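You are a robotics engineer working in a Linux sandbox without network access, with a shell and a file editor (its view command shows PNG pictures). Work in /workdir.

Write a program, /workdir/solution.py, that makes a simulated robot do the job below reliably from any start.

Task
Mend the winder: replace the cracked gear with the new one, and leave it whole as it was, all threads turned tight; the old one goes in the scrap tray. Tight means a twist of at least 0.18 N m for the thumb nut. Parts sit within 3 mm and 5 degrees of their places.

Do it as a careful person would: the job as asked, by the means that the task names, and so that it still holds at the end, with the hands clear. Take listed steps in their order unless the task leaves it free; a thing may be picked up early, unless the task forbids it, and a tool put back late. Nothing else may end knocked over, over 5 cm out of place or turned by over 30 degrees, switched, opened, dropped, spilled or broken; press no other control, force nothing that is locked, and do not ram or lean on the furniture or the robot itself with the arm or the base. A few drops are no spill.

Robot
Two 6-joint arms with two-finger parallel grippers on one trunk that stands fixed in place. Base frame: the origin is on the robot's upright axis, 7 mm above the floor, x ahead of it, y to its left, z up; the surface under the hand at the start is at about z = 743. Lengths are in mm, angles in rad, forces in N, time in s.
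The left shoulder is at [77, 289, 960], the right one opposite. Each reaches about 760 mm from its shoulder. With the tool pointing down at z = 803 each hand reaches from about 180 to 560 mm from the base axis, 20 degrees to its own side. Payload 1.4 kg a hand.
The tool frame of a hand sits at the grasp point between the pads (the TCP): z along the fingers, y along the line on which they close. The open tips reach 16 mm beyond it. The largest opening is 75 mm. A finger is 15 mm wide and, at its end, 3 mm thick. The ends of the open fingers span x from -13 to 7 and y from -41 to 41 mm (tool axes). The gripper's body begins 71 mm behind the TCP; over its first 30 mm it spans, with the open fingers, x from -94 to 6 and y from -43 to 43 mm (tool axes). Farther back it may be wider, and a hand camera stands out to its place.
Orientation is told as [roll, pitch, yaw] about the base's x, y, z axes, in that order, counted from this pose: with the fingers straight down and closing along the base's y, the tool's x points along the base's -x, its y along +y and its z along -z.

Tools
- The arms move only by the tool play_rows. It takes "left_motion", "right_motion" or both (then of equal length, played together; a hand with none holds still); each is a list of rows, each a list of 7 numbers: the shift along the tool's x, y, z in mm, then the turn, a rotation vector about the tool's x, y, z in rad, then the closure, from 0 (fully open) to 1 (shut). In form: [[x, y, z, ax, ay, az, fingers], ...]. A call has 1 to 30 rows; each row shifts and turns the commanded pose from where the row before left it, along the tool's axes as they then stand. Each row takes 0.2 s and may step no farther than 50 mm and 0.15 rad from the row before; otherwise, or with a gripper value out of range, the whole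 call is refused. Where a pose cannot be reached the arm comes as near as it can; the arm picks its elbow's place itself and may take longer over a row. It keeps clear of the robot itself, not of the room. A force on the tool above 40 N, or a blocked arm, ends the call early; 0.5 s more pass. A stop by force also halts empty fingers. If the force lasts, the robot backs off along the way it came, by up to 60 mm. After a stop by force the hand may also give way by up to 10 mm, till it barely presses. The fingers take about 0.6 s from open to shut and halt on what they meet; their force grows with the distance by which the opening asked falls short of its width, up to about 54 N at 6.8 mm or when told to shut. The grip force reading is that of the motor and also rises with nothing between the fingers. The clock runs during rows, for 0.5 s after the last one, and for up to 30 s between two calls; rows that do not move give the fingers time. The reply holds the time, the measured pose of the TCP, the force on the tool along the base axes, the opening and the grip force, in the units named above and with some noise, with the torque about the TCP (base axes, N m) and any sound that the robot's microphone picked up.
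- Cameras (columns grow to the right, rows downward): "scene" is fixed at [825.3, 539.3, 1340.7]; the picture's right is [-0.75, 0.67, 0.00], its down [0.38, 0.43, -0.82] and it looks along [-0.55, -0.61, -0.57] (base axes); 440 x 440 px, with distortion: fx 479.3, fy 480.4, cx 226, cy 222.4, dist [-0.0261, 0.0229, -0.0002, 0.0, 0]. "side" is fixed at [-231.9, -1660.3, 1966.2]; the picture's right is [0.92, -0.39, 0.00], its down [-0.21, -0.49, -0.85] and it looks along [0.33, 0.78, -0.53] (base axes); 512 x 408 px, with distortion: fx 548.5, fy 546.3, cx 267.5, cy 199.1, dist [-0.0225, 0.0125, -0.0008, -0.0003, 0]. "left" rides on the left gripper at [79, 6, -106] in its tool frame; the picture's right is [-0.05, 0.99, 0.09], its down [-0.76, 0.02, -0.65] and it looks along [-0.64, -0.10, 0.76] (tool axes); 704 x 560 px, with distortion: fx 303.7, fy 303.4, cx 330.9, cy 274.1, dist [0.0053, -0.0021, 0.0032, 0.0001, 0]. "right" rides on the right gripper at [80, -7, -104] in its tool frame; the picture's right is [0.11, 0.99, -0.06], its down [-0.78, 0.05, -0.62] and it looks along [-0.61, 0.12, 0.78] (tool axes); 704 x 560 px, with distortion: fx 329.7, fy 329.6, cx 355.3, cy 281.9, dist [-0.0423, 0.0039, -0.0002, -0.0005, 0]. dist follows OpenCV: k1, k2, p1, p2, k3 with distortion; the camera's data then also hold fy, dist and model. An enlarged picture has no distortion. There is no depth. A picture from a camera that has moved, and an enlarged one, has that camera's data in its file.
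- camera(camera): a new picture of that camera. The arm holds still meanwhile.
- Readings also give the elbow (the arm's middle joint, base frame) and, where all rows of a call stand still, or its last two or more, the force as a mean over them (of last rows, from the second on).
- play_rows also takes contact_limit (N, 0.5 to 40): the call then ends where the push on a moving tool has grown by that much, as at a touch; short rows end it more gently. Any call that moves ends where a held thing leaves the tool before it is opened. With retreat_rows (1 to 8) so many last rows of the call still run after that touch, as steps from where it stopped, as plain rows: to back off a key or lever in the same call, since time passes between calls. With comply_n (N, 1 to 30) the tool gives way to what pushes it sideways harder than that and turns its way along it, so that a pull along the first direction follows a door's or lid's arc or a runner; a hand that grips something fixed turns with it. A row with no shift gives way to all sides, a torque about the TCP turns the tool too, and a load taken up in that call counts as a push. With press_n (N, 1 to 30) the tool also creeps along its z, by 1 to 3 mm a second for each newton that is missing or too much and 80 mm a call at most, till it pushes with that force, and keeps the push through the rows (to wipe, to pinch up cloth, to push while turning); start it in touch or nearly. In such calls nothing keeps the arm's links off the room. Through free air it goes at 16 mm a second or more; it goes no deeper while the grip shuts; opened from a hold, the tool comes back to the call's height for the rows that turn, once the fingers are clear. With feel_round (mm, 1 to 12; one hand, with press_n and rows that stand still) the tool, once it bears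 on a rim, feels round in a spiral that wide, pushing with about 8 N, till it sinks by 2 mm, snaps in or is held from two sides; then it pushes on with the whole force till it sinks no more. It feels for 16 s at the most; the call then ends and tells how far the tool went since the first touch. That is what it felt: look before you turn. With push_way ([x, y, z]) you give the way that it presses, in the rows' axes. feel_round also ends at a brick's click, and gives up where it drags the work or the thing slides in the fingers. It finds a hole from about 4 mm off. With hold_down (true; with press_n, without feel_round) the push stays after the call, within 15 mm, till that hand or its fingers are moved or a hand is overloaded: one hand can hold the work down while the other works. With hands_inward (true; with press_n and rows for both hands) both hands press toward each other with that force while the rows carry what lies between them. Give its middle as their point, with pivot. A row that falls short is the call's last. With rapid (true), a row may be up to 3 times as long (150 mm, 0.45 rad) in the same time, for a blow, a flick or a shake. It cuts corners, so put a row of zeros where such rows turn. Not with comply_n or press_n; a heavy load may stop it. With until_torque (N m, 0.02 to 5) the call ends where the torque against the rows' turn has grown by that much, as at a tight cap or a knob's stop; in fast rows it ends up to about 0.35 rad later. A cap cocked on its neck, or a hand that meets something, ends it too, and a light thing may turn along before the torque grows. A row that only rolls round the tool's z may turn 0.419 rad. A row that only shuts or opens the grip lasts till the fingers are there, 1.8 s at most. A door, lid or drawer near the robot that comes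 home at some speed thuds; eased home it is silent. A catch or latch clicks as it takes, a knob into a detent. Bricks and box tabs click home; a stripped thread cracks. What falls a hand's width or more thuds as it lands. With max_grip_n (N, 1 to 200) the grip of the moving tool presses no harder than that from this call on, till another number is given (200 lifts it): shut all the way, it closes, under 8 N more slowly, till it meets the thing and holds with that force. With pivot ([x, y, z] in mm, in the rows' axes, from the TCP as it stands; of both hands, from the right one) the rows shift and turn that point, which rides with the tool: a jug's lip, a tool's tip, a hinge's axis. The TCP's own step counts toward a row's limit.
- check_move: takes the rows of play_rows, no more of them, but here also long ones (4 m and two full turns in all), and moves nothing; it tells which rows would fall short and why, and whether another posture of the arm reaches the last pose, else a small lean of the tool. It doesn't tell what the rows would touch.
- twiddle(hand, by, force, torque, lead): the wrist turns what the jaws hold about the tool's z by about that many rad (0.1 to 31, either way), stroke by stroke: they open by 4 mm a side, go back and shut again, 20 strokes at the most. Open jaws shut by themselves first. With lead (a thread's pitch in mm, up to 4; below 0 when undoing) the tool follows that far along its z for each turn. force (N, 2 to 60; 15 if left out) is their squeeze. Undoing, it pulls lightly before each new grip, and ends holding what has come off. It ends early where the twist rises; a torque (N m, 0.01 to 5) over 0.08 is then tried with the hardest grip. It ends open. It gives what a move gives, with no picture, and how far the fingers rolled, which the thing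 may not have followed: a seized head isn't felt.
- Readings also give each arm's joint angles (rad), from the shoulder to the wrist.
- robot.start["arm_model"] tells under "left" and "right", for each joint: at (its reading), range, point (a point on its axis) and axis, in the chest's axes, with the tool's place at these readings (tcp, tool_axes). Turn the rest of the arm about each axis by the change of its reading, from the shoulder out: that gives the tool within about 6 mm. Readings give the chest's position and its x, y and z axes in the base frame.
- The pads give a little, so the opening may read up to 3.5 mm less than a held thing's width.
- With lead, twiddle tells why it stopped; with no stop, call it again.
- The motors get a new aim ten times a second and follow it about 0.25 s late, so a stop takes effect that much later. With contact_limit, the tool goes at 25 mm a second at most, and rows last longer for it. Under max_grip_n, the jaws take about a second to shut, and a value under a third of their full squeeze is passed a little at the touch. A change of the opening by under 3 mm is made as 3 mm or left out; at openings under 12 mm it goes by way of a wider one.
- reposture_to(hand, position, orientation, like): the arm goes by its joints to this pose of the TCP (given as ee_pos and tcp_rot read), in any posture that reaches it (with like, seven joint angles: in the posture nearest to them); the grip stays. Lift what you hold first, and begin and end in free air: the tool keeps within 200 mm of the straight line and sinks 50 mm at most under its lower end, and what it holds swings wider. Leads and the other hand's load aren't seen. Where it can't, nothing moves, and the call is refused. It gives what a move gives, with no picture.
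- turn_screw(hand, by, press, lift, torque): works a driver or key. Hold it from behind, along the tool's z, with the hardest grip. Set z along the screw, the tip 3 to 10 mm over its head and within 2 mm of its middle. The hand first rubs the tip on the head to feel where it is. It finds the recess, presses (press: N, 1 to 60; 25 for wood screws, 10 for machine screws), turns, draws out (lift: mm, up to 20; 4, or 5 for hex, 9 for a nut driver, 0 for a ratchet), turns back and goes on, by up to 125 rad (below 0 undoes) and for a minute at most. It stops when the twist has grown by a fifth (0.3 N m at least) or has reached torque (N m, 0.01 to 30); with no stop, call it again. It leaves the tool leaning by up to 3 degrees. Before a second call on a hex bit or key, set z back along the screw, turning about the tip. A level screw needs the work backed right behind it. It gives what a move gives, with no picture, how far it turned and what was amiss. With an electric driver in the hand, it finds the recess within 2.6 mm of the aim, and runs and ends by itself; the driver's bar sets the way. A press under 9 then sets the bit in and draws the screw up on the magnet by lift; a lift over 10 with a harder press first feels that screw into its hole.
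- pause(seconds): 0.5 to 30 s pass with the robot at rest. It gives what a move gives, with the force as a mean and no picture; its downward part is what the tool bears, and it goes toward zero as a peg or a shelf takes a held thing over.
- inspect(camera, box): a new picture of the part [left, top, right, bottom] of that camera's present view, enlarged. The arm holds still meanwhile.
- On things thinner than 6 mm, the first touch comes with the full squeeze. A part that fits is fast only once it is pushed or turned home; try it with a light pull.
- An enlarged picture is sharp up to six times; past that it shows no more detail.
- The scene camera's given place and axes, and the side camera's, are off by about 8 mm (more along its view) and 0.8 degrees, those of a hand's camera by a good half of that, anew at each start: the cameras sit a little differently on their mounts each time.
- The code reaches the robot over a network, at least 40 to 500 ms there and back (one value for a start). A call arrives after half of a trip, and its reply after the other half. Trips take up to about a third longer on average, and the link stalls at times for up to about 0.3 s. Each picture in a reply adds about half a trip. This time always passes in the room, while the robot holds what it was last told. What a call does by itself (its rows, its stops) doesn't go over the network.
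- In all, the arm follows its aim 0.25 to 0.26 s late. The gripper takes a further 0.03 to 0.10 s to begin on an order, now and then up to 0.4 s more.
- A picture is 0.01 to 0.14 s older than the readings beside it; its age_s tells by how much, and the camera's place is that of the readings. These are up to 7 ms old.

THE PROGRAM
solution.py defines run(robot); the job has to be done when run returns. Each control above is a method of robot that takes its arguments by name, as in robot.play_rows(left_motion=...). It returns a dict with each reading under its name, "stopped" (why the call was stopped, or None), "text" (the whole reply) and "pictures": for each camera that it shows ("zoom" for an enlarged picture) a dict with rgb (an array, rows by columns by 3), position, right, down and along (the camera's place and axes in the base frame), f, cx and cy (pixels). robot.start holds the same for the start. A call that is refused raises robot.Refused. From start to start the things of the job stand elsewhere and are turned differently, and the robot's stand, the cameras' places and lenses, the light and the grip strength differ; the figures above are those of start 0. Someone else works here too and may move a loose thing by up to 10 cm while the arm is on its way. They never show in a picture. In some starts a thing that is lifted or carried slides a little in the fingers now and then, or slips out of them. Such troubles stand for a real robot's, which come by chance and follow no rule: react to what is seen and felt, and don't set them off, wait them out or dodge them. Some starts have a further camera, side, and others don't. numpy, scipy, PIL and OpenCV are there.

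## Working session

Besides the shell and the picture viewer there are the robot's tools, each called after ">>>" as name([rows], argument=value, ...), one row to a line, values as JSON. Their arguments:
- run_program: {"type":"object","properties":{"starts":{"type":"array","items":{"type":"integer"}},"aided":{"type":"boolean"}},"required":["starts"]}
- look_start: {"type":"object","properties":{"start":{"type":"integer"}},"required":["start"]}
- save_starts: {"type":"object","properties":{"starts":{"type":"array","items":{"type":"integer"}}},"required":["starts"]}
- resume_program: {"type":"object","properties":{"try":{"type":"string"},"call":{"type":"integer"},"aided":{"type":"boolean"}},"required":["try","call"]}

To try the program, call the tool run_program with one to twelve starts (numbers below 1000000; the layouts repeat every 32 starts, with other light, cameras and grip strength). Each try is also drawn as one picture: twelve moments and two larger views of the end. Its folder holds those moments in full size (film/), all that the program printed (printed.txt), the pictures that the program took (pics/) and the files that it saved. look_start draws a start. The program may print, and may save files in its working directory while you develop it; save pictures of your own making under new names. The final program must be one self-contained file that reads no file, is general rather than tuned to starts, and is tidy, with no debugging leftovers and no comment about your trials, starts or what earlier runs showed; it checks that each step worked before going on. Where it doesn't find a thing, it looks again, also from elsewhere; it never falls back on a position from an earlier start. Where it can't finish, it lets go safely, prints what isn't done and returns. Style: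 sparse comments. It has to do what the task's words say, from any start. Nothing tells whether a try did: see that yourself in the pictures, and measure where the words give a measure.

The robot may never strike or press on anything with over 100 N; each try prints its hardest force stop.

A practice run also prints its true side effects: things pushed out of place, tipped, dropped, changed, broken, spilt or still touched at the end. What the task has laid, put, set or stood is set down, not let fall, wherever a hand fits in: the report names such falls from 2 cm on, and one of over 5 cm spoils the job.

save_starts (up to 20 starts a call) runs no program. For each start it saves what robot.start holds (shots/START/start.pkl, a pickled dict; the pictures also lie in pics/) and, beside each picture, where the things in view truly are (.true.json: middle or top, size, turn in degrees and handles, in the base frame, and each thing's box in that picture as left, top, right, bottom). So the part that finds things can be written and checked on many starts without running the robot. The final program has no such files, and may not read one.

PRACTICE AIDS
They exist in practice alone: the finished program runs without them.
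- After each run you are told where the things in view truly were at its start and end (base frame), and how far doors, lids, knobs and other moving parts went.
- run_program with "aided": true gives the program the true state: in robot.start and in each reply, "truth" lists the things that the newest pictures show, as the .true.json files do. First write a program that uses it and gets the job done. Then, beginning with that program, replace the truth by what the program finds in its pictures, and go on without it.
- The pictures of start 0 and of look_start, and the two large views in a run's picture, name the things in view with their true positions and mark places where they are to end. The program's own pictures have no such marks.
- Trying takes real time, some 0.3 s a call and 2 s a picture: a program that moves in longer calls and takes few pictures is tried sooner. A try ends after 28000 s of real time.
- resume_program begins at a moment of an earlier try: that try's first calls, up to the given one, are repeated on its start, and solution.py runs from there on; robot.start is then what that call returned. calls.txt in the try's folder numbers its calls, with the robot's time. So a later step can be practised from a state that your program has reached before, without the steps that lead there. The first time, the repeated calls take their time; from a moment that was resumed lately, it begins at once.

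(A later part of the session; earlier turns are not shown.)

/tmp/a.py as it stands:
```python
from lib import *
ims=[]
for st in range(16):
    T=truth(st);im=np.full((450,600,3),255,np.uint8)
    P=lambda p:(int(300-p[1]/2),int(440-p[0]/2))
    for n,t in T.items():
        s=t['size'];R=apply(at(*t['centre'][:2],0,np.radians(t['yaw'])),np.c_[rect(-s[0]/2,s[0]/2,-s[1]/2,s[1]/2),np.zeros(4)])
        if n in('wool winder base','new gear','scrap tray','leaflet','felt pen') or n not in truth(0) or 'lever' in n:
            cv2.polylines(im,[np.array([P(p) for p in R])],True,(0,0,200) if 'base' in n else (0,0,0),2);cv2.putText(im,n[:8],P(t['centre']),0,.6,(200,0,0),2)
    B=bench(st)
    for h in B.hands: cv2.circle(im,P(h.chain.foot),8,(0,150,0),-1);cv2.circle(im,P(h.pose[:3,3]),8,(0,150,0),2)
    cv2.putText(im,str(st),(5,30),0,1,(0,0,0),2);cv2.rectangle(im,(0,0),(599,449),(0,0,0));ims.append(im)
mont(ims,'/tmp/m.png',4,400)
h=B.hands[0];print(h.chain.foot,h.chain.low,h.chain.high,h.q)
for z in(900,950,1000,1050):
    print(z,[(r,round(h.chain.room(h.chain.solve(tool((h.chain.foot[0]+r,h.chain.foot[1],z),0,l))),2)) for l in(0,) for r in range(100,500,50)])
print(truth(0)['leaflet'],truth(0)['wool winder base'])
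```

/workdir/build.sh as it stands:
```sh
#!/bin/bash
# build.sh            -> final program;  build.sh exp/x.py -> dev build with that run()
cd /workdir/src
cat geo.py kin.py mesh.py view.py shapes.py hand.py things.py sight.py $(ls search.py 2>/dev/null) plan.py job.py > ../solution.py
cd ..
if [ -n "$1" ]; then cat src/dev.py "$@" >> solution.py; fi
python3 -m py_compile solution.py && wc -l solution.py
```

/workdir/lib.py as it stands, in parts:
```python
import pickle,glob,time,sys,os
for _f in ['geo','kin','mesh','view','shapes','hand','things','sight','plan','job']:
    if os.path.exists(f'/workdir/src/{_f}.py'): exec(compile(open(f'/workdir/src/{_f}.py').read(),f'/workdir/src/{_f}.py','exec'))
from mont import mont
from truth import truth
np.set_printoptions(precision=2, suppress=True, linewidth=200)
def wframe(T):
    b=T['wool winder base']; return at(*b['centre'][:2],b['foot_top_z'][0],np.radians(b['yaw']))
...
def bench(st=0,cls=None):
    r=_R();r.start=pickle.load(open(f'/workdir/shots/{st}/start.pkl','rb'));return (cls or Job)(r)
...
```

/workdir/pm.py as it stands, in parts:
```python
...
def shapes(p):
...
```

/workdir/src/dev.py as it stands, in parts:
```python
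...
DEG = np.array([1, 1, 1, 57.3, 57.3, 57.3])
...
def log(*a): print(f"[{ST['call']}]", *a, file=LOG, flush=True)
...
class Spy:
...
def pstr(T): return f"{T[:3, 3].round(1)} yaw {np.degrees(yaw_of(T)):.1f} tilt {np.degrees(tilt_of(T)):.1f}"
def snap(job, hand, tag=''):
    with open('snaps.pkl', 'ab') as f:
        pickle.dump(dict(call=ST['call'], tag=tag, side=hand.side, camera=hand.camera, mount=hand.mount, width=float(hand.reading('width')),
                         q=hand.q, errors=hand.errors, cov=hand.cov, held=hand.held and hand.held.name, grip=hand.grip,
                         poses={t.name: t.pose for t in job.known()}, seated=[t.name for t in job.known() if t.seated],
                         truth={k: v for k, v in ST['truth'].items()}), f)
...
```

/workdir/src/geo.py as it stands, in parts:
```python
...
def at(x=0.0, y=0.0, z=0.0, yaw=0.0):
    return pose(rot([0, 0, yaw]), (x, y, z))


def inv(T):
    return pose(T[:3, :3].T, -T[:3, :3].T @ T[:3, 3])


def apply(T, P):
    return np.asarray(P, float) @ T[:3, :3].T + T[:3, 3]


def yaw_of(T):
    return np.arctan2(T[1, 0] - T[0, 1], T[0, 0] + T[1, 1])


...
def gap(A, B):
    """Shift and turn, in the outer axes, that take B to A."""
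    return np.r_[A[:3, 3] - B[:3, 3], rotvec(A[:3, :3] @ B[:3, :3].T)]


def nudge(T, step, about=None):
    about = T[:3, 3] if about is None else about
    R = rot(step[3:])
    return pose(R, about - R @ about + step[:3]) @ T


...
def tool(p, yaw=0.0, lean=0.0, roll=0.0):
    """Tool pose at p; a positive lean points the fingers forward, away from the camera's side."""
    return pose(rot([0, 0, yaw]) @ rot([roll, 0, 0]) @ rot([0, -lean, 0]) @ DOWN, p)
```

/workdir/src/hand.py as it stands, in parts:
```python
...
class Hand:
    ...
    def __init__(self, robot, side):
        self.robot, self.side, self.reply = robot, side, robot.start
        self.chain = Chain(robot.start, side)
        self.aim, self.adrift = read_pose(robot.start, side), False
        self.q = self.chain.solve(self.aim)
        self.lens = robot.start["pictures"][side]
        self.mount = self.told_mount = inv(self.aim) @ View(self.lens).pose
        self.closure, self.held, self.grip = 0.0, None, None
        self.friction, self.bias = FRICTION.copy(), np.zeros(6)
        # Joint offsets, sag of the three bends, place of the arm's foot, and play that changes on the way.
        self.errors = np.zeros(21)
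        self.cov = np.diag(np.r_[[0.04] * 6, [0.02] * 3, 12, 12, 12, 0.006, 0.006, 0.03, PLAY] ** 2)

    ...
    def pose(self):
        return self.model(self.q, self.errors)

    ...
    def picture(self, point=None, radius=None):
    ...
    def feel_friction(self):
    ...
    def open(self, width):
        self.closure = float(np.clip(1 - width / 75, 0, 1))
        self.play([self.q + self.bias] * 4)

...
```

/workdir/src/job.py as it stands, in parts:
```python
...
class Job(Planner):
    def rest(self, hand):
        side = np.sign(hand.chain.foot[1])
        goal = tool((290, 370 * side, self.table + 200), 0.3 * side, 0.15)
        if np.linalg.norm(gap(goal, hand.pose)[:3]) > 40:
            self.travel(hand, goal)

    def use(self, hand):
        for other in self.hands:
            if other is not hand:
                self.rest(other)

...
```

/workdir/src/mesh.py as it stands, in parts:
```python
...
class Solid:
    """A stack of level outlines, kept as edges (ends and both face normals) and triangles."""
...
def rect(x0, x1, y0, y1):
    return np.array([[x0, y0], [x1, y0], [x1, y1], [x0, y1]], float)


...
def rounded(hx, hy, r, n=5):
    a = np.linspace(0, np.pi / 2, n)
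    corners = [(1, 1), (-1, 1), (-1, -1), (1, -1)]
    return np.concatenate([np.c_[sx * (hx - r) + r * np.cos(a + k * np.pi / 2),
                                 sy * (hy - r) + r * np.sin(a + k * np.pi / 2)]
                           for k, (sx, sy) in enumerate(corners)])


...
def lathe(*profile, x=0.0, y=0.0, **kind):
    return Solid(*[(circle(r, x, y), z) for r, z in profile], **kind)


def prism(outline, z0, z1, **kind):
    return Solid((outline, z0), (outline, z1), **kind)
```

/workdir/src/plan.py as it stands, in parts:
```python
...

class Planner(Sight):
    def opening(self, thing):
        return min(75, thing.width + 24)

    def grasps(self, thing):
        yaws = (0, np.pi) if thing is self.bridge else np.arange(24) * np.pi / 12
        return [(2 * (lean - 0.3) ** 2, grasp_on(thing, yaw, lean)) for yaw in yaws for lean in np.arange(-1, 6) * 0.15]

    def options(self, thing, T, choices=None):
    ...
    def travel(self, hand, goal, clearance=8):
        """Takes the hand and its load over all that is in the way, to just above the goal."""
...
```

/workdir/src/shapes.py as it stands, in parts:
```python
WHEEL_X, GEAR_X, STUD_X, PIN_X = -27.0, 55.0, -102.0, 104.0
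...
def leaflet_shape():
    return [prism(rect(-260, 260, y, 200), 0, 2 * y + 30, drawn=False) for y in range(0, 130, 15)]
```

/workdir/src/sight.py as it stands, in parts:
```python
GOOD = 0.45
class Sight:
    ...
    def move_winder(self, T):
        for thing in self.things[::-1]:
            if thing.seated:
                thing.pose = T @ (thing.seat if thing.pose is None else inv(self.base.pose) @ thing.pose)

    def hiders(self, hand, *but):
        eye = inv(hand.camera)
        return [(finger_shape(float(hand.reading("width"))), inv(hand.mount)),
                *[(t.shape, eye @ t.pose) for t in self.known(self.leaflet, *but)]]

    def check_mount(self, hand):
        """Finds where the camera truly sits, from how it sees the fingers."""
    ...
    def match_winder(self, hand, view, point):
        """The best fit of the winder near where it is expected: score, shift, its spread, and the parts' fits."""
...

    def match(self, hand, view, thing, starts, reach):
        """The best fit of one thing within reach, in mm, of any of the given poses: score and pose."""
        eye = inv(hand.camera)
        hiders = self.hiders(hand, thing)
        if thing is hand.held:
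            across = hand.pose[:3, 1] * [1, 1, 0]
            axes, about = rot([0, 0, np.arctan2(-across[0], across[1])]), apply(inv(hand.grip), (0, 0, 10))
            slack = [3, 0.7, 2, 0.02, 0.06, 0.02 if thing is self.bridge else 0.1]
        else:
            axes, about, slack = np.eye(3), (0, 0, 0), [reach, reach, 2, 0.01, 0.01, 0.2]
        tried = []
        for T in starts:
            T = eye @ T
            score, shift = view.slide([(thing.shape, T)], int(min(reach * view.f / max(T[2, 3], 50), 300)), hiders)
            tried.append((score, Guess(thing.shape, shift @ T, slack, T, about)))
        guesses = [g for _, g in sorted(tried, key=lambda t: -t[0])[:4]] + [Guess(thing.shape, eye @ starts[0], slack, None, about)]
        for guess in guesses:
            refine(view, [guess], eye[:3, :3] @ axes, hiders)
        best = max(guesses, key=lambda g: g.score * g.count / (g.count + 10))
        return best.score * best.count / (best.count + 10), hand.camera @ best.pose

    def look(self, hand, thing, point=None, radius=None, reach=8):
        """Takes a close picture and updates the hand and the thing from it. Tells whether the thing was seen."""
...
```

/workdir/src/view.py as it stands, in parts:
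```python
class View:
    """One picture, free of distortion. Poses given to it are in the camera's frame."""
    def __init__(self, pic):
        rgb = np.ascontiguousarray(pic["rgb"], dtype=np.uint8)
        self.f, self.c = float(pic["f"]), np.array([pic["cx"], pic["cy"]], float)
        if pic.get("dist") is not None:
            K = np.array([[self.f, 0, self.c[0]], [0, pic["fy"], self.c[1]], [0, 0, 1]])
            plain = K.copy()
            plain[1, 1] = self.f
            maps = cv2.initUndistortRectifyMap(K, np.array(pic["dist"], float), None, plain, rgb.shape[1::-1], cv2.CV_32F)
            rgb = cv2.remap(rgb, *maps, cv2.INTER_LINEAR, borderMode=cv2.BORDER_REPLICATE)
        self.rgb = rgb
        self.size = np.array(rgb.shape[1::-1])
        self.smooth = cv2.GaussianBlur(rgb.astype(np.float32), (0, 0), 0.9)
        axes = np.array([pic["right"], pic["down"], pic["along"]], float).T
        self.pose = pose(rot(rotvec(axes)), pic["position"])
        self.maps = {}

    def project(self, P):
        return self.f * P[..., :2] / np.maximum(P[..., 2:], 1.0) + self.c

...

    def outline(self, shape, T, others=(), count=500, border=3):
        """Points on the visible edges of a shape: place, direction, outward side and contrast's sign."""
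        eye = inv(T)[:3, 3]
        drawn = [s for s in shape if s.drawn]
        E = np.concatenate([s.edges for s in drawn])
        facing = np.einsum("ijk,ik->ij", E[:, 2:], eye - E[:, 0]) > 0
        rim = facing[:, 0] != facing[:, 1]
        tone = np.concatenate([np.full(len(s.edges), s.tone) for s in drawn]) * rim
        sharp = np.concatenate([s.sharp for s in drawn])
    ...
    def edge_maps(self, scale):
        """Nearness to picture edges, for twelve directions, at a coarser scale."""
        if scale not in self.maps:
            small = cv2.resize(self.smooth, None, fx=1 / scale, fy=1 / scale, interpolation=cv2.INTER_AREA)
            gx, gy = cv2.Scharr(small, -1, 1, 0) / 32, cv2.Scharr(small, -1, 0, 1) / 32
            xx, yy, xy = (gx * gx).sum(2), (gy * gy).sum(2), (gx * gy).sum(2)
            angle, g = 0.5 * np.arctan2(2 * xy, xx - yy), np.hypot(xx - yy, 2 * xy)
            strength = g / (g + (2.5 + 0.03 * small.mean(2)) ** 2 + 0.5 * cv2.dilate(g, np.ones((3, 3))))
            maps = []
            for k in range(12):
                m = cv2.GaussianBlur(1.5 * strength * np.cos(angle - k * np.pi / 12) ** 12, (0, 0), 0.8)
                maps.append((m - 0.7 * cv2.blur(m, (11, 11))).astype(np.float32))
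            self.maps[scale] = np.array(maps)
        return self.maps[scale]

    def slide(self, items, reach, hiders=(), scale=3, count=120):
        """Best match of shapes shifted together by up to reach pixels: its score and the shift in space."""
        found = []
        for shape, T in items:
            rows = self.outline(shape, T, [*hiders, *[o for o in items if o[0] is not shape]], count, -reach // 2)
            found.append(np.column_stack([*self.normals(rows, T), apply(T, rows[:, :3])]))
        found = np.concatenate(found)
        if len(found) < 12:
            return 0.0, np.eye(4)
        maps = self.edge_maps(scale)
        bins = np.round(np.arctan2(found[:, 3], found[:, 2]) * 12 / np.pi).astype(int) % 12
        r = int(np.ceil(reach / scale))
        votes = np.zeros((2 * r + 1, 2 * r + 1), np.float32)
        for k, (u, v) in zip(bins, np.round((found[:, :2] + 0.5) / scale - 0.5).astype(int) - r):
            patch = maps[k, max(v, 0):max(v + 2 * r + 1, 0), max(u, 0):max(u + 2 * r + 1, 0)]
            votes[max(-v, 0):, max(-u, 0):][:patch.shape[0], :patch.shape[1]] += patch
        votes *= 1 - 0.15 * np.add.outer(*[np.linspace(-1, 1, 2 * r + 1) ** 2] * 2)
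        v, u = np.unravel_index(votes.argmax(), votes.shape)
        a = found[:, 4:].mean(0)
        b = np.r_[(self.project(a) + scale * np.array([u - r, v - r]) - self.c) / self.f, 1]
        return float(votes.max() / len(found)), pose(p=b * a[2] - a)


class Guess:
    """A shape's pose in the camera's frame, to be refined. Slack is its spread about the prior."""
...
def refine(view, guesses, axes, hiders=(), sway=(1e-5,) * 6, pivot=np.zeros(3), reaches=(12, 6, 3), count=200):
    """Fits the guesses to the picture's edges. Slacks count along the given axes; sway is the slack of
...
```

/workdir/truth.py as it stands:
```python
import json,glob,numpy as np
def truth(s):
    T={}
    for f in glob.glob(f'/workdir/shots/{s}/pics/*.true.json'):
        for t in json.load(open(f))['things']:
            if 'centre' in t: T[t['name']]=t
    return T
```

View /tmp/m.png

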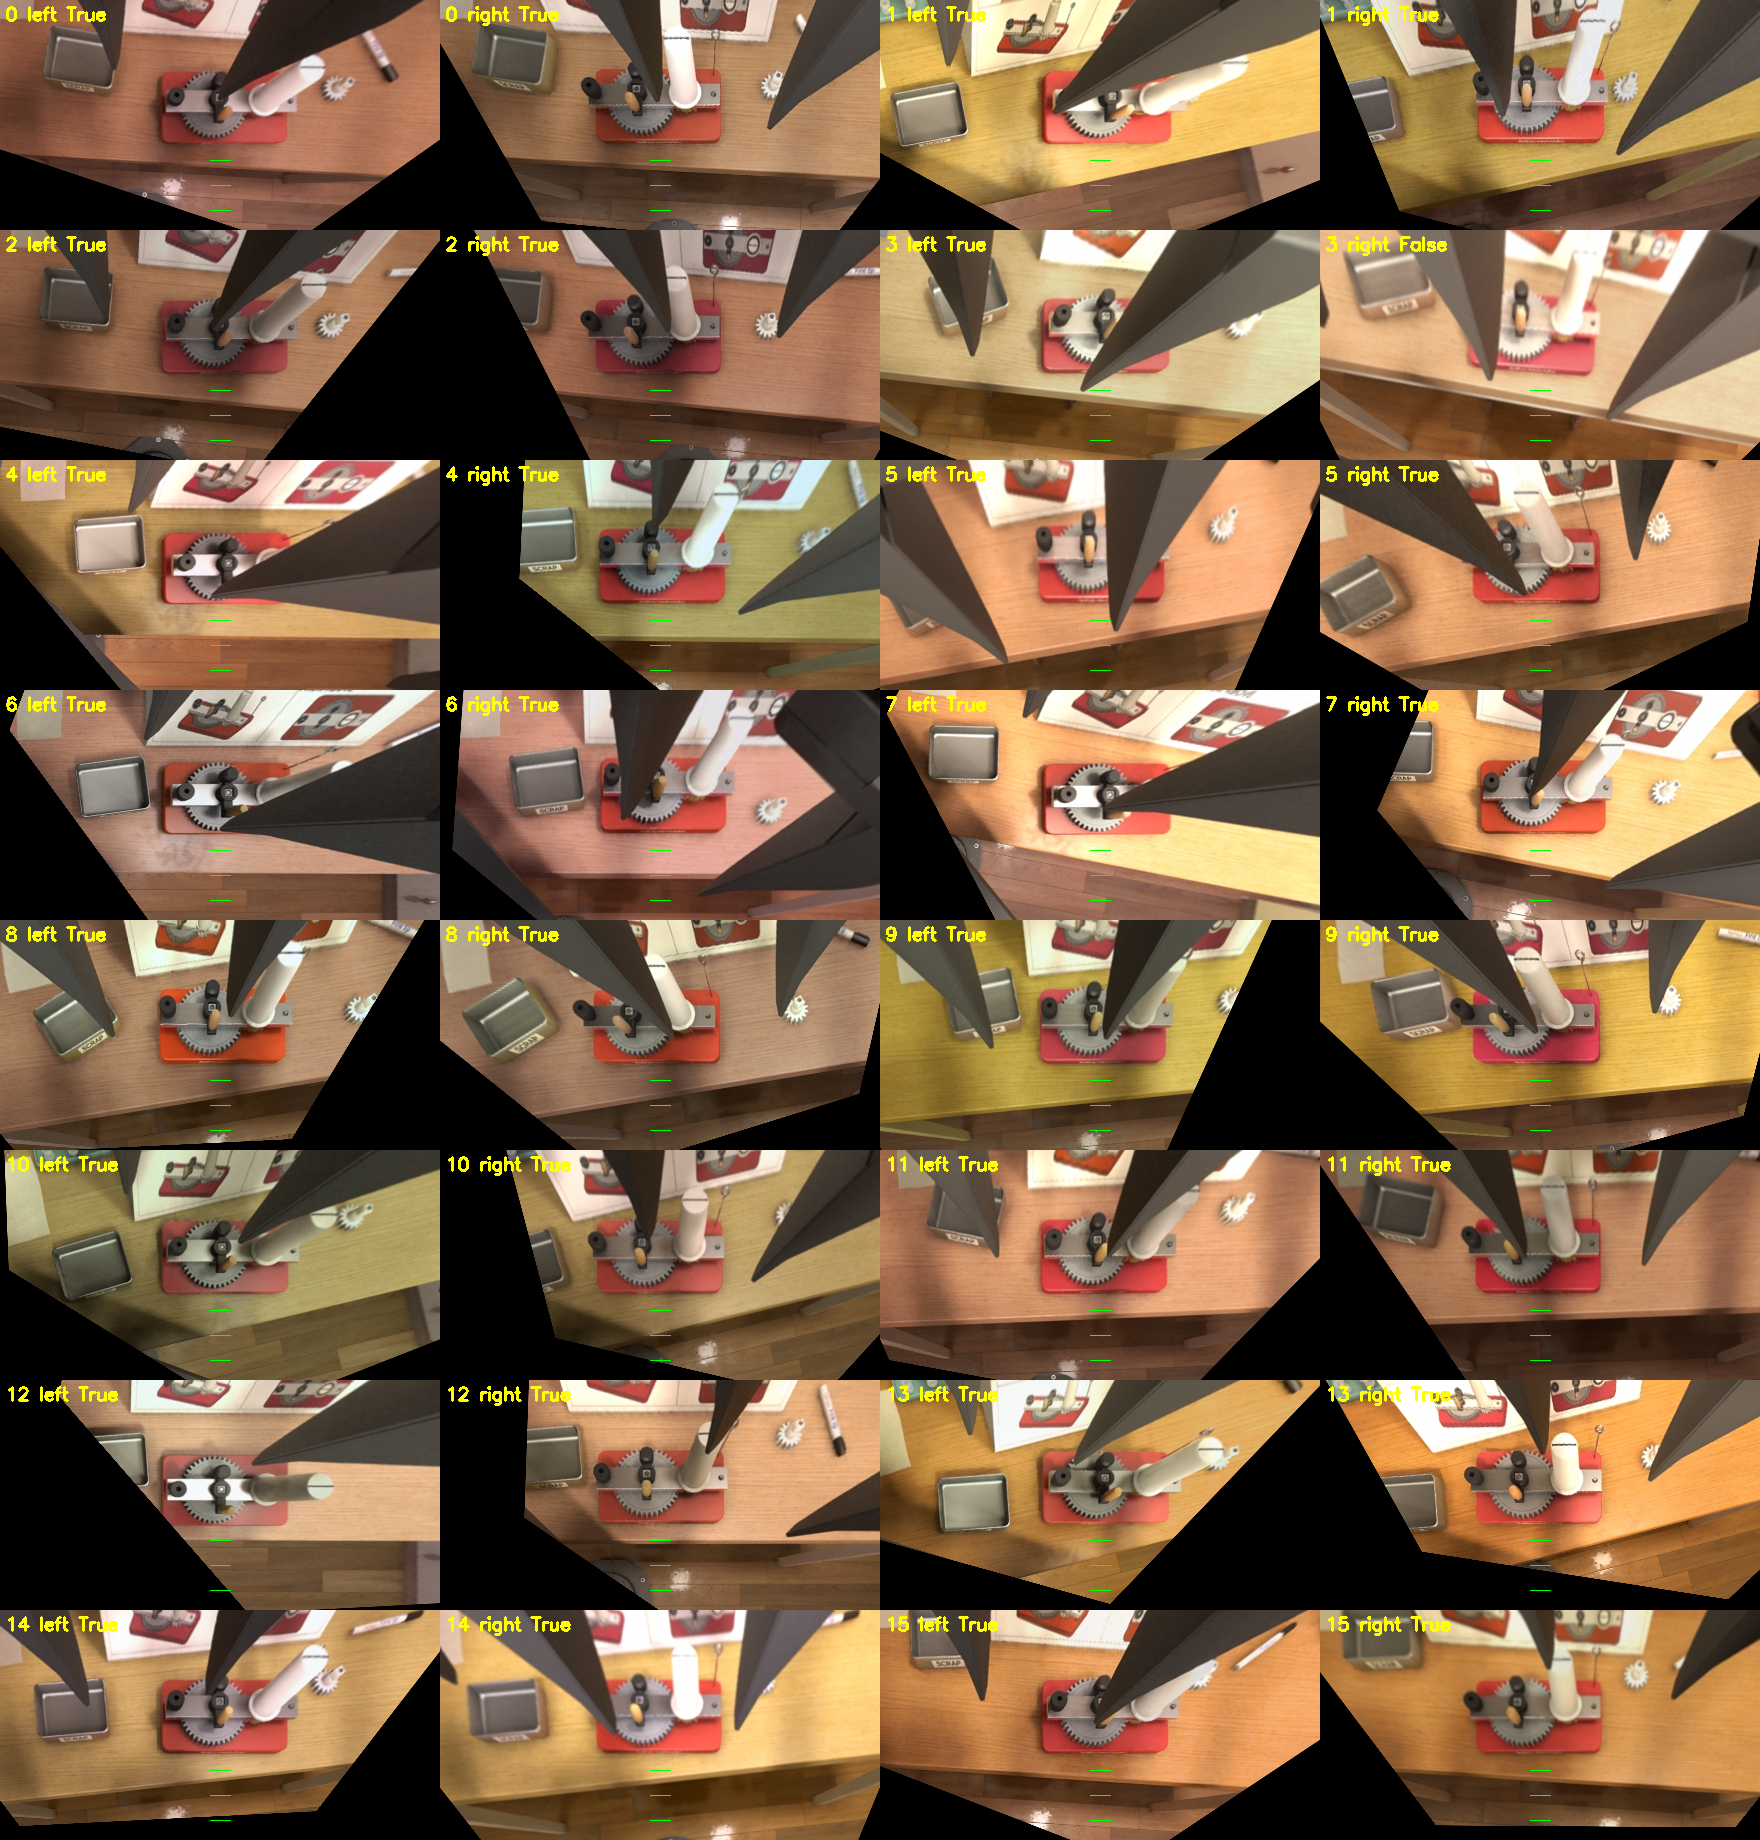

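```bash
cd /workdir && ./py -c "
from truth import truth
print(truth(0)['leaflet'])" && sed -i "s/t\['size'\]/t.get('size_mm') or t.get('own_size') or [v for k,v in t.items() if 'size' in k][0]/" /tmp/a.py && ./py /tmp/a.py
```

```text
{'name': 'leaflet', 'centre': [659.0, 37.0, 876.0], 'size': [420.0, 193.0, 265.0], 'yaw': -79.0, 'tilt': 0, 'foot_top_z': [743.0, 1008.0], 'box': [165, 271, 486, 523]}Traceback (most recent call last):
  File "/tmp/a.py", line 7, in <module>
    s=t.get('size_mm') or t.get('own_size') or [v for k,v in t.items() if 'size' in k][0];R=apply(at(*t['centre'][:2],0,np.radians(t['yaw'])),np.c_[rect(-s[0]/2,s[0]/2,-s[1]/2,s[1]/2),np.zeros(4)])
                                               ~~~~~~~~~~~~~~~~~~~~~~~~~~~~~~~~~~~~~~~^^^
IndexError: list index out of range
```

```bash
cd /workdir && sed -i "s/s=t.get('size_mm').*\[0\];R=/s=t.get('size',[20,20]);R=/; s/t\['yaw'\]/t.get('yaw',0)/" /tmp/a.py && ./py /tmp/a.py
```

```text
[ 60.  300.1 960. ] [-3.02 -3.11  0.2  -2.87 -1.54 -2.06] [2.58 0.49 2.81 0.21 1.54 2.06] [-0.78 -1.25  1.11  0.12  0.02  0.76]
900 [(100, np.float64(0.42)), (150, np.float64(0.51)), (200, np.float64(0.54)), (250, np.float64(0.53)), (300, np.float64(0.49)), (350, np.float64(0.41)), (400, np.float64(0.28)), (450, np.float64(0.03))]
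950 [(100, np.float64(0.21)), (150, np.float64(0.29)), (200, np.float64(0.33)), (250, np.float64(0.33)), (300, np.float64(0.3)), (350, np.float64(0.22)), (400, np.float64(0.08)), (450, np.float64(-0.25))]
1000 [(100, np.float64(0.02)), (150, np.float64(0.1)), (200, np.float64(0.13)), (250, np.float64(0.14)), (300, np.float64(0.1)), (350, np.float64(0.01)), (400, np.float64(-0.2)), (450, np.float64(-0.33))]
1050 [(100, np.float64(-0.16)), (150, np.float64(-0.1)), (200, np.float64(-0.06)), (250, np.float64(-0.07)), (300, np.float64(-0.12)), (350, np.float64(-0.25)), (400, np.float64(-0.46)), (450, np.float64(-0.4))]
{'name': 'leaflet', 'centre': [659.0, 37.0, 876.0], 'size': [420.0, 193.0, 265.0], 'yaw': -79.0, 'tilt': 0, 'foot_top_z': [743.0, 1008.0], 'box': [165, 271, 486, 523]} {'name': 'wool winder base', 'centre': [425.0, -14.0, 788.0], 'size': [240.0, 136.0, 91.0], 'yaw': -75.0, 'tilt': 0, 'foot_top_z': [743.0, 834.0], 'box': [154, 138, 358, 301]}
```

View /tmp/m.png

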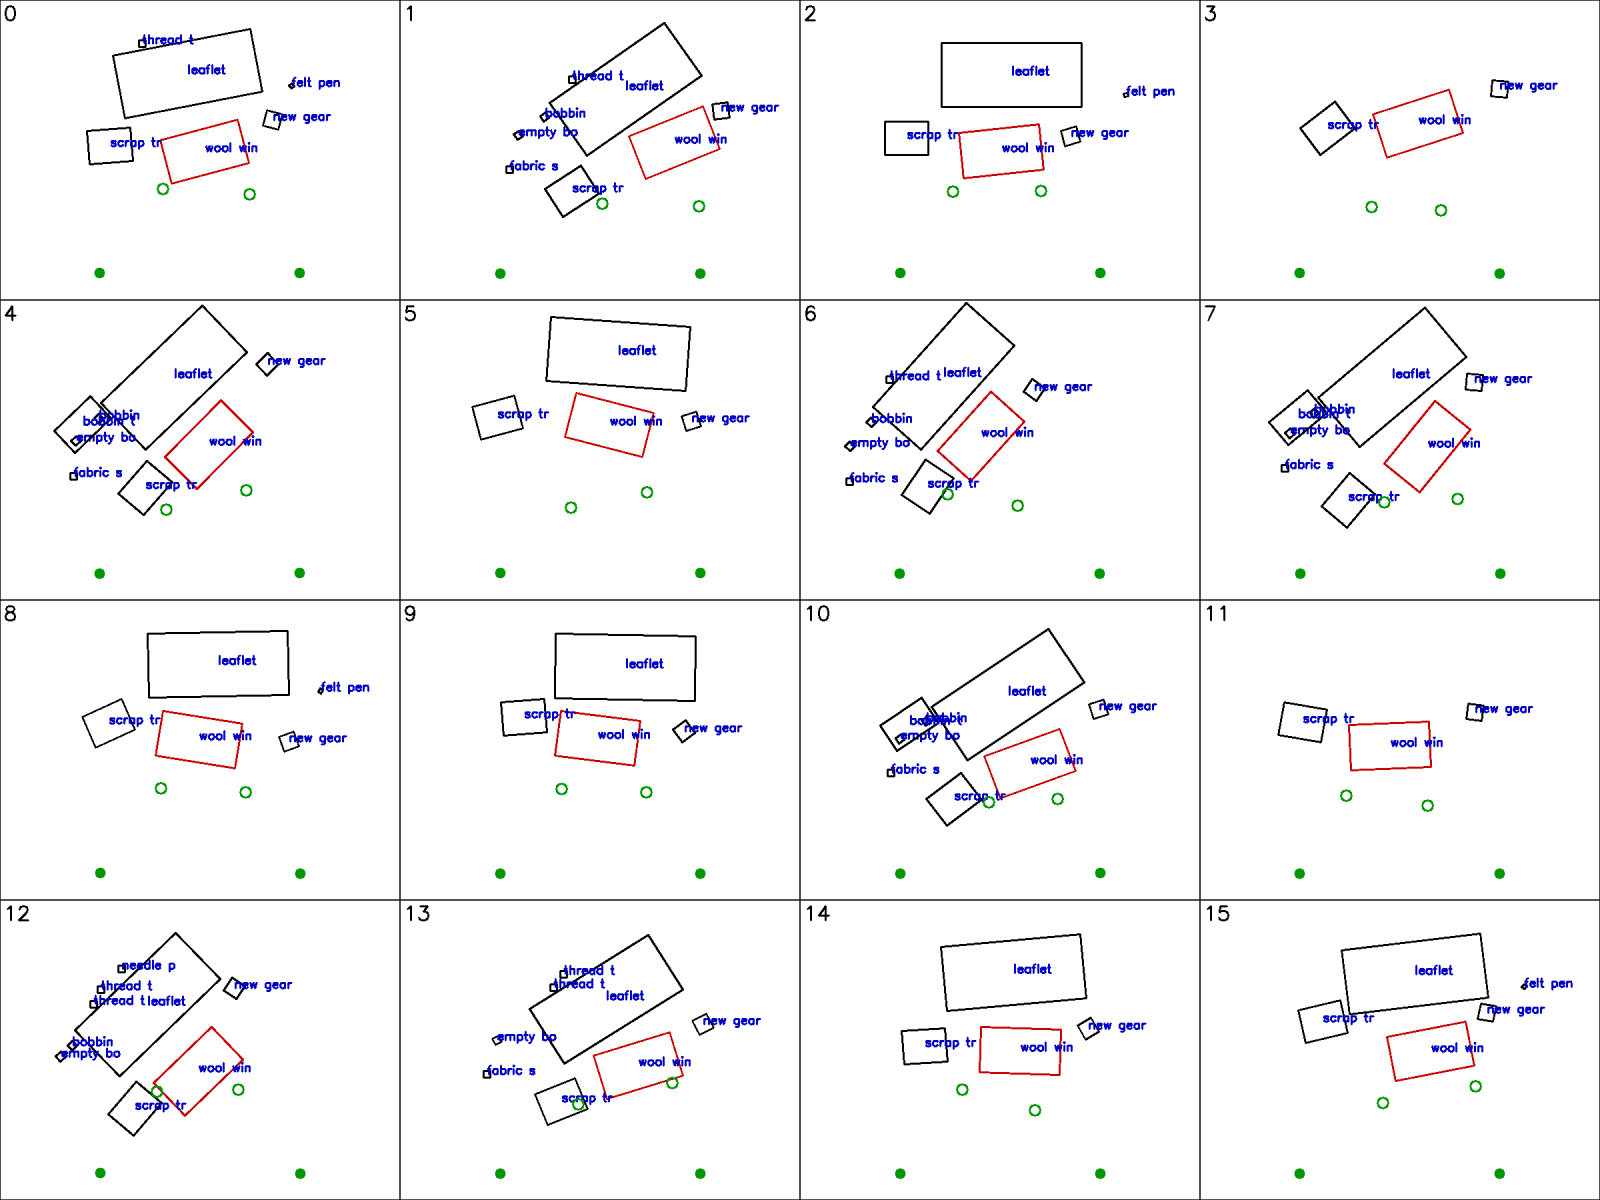

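```bash
cd /workdir && ./py - <<'E'
import re
def sub(f,a,b):
    s=open(f).read();assert s.count(a)==1,(f,a,s.count(a));open(f,'w').write(s.replace(a,b))
sub('src/view.py','''        self.maps = {}

''','''        self.maps, self.free = {}, np.ones(rgb.shape[:2], np.float32)

''')
sub('src/view.py','''    def outline(self, shape, T''','''    def blank(self, items):
        """Leaves what these shapes cover out of all searches."""
        for shape, T in items:
            for solid in shape:
                P = apply(T, solid.edges[:, 0])
                if P[:, 2].min() > 10:
                    cv2.fillConvexPoly(self.free, cv2.convexHull(self.project(P).astype(np.int32)), 0)
        self.maps, self.free = {}, cv2.erode(self.free, np.ones((9, 9)))

    def outline(self, shape, T''')
sub('src/view.py','''            maps = []
''','''            strength *= cv2.resize(self.free, g.shape[::-1])
            maps = []
''')
sub('src/view.py','float(votes.max() / len(found))','float(votes.max() / (len(found) + 20))')
sub('src/hand.py','12, 12, 12, 0.006, 0.006, 0.03,','20, 20, 12, 0.006, 0.006, 0.05,')
sub('lib.py',"'sight','plan'","'sight','search','plan'")
sub('lib.py',"from mont import mont","from mont import mont\nlog=lambda *a:None\nDEG=np.array([1,1,1,57.3,57.3,57.3])")
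sub('src/shapes.py','''    return [prism(rect(-260, 260, y, 200), 0, 2 * y + 30, drawn=False) for y in range(0, 130, 15)]
''','''    sheet = Solid((rect(-210, 210, 0, 0.1), 0), (rect(-210, 210, 135, 135.1), 265), tone=1)
    return [sheet]


def winder_sketch():
    return [prism(rounded(120, 68, 15.5, 3), 3, 17), lathe((60, 29), (60, 30), x=WHEEL_X),
            prism(rect(-116, 116, -19, 19), 33, 41), lathe((22, 46), (17.5, 128), x=GEAR_X),
            lathe((13.2, 46), (13.2, 61), x=STUD_X)]
''')
open('sub.py','w').write('''def sub(f,a,b):
    f='/workdir/'+f;s=open(f).read();assert s.count(a)==1,(f,a,s.count(a));open(f,'w').write(s.replace(a,b))
def between(f,a,z,b):
    "replace from a up to (not including) z; z=None: to the end"
    f='/workdir/'+f;s=open(f).read();assert s.count(a)==1,(f,a,s.count(a));i=s.index(a);j=len(s) if z is None else s.index(z,i+len(a));open(f,'w').write(s[:i]+b+s[j:])
''')
E
cat > src/search.py <<'E'


TABLE_HEIGHT = 743.0


def grid(xs, ys):
    return [at(x, y) for x in xs for y in ys]


def spun(poses, step, span=2 * np.pi):
    return [T @ at(yaw=a) for T in poses for a in np.linspace(0, span, int(np.ceil(span / step)), endpoint=False)]


class Search(Sight):
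    def find_winder(self, hand, view):
        view.blank(self.hiders(hand, *self.things))
        places = [at(z=TABLE_HEIGHT) @ T for T in grid(range(280, 660, 110), range(-390, 400, 130))]
        fits = []
        for T in self.scan(hand, view, winder_sketch(), spun(places, 0.14), 75, 2):
            self.move_winder(T)
            score, shift, *_ = self.match_winder(hand, view, self.base.middle)
            fits.append((score, hand.camera @ shift @ inv(hand.camera) @ T))
            if score > GOOD + 0.1:
                break
        score, T = max(fits, key=lambda f: f[0], default=(0, None))
        T = nudge(T, np.r_[0, 0, 0, np.cross(T[:3, 2], (0, 0, 1))], apply(hand.pose, hand.chain.wrist))
        self.move_winder(at(*T[:3, 3], yaw_of(T)))
        return [round(f[0], 2) for f in fits]
E
./py - <<'E'
from sub import *
sub('src/sight.py','''    def match(self, hand''','''    def scan(self, hand, view, shape, poses, reach, scale=3, hiders=(), keep=4):
        """Slides the shape about each pose, level and by up to reach mm. Returns the poses that match best."""
        camera, found = hand.camera, []
        eye, middle = inv(camera), np.mean([s.low + s.high for s in shape if s.drawn], 0) / 2
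        for T in poses:
            p = apply(eye @ T, middle)
            pixels = int(min(reach * view.f / max(p[2], 50), 300))
            if p[2] > 50 and np.all(np.abs(view.project(p) - view.size / 2) < view.size / 2 + pixels):
                score, shift = view.slide([(shape, eye @ T)], pixels, hiders, scale)
                was, ray = camera[:3, :3] @ p, camera[:3, :3] @ apply(shift, p)
                found.append((score, pose(p=ray * was[2] / min(ray[2], -1) - was) @ T))
        best = []
        for _, T in sorted(found, key=lambda f: -f[0]):
            if len(best) < keep and all(np.linalg.norm(gap(T, B) / ([reach / 2] * 3 + [0.2] * 3)) > 1 for B in best):
                best.append(T)
        return best

    def match(self, hand''')
E
cat > exp/t_find.py <<'E'
from lib import *
for st in map(int,sys.argv[1:]):
    W=wframe(truth(st))
    for i in(0,1):
        B=bench(st,Search);h=B.hands[i];t=time.time()
        r=B.find_winder(h,View(B.robot.start['pictures'][h.side]))
        print(st,h.side,r,(gap(B.base.pose,W)*DEG)[[0,1,2,5]].round(),round(time.time()-t,1),flush=True)
E
(./py exp/t_find.py 0 1 2 3 4 5 6 7 > /tmp/o1 &  ./py exp/t_find.py 8 9 10 11 12 13 14 15 > /tmp/o2; wait); cat /tmp/o1 /tmp/o2
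```

```text
0 left [0.21, 0.61] [-3.  5. -7. -1.] 3.7
0 right [0.23, 0.23, 0.19, 0.23] [-13. -46.  -2.  -2.] 5.5
1 left [0.57] [2. 8. 2. 1.] 2.5
1 right [0.63] [  4. -12.   4.  -2.] 2.2
2 left [0.21, 0.25, 0.61] [ 7. -1. -7.  0.] 3.9
2 right [0.6] [ 2. -7.  1. -1.] 2.5
3 left [0.19, 0.16, 0.53, 0.15] [ 2.  8. -3.  0.] 4.9
3 right [0.23, 0.18, 0.15, 0.22] [-83. -16.  -4. -11.] 5.3
4 left [0.62] [ 7.  3. -6.  1.] 2.6
4 right [0.25, 0.18, 0.32, 0.38] [ 14. -17.  -8.  -0.] 5.4
5 left [0.16, 0.54, 0.14, 0.18] [-19. -19.  11.  -3.] 5.0
5 right [0.57] [ 20. -16.  -6.  -4.] 2.6
6 left [0.24, 0.66] [ 6.  7. -1.  2.] 3.1
6 right [0.56] [  7. -12.  -8.  -2.] 2.6
7 left [0.16, 0.18, 0.67] [ 5. -1.  4. -1.] 4.2
7 right [0.19, 0.26, 0.6] [-6.  0. -8.  1.] 3.9
8 left [0.63] [ 3. -4. -1. -2.] 2.6
8 right [0.58] [ 14. -14. -13.  -2.] 2.8
9 left [0.59] [-9. -4.  8.  1.] 2.5
9 right [0.64] [ 10. -11.   7.  -3.] 2.6
10 left [0.61] [14. 14.  6.  3.] 2.6
10 right [0.57] [-10.  12.   3.   2.] 2.4
11 left [0.58] [ 13.  -4. -12.  -2.] 2.6
11 right [0.19, 0.57] [ 4. 10. -4.  2.] 3.4
12 left [0.34, 0.7] [-1.  0.  2. -1.] 3.4
12 right [0.33, 0.62] [ 9. -5. -1.  2.] 3.4
13 left [0.26, 0.62] [  1.  -5. -12.  -2.] 3.4
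13 right [0.3, 0.22, 0.23, 0.66] [ 7.  1. -8. -2.] 4.7
14 left [0.63] [ 3.  1.  2. -2.] 2.7
14 right [0.51, 0.28, 0.22, 0.19] [-7. 10. -1.  1.] 5.6
15 left [0.59] [ 2. -5.  3. -1.] 2.7
15 right [0.57] [21. -1. -9.  1.] 2.5
```

```bash
cd /workdir && ./py - <<'E'
from sub import *
between('src/sight.py','''        tried = []
''','''        for guess in guesses:
            refine(view, [guess], eye''','''        guesses = [Guess(thing.shape, eye @ T, slack, eye @ starts[0] if thing is hand.held else None, about)
                   for T in [starts[0], *self.scan(hand, view, thing.shape, starts, reach, 3, hiders)]]
''')
E
cat > exp/e11.py <<'E'
def run(robot):
    job = Job(Spy(robot))
    for hand in job.hands:
        job.check_mount(hand); hand.open(3)
    for hand in job.hands:
        r = job.find_winder(hand, hand.picture()); snap(job, hand, 'first'); log(r, pstr(job.base.pose))
        if max(r) > GOOD: break
    for hand in job.hands:
        job.look(hand, job.base)
        hand.picture(); snap(job, hand, 'wide')
    for hand, s in zip(job.hands, (-1, 1)):
        job.use(hand)
        p = apply(job.base.pose, (s * 170, 20, 0)); d = p - hand.chain.foot; a = np.arctan2(d[1], d[0]); r = max(np.hypot(*d[:2]) - 130, 200)
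        job.travel(hand, tool((hand.chain.foot[0] + r * np.cos(a), hand.chain.foot[1] + r * np.sin(a), job.table + 200), a, 0.05))
        hand.feel_friction(); log(hand.side, hand.friction * 1e3, hand.bias * 1e3)
        job.look(hand, job.base)
        hand.picture(); snap(job, hand, 'wide')
        hand.picture(apply(job.base.pose, (s * 250, 40, 0)), 130); snap(job, hand, 'tile')
E
sed -i 's/^class Planner(Sight)/class Planner(Search)/' src/plan.py
sed -i 's/(290, 370 \* side, self.table + 200), 0.3 \* side, 0.15/(255, 380 * side, self.table + 200), 0.35 * side, 0.1/' src/job.py
./build.sh exp/e11.py
```

```text
1182 solution.py
```

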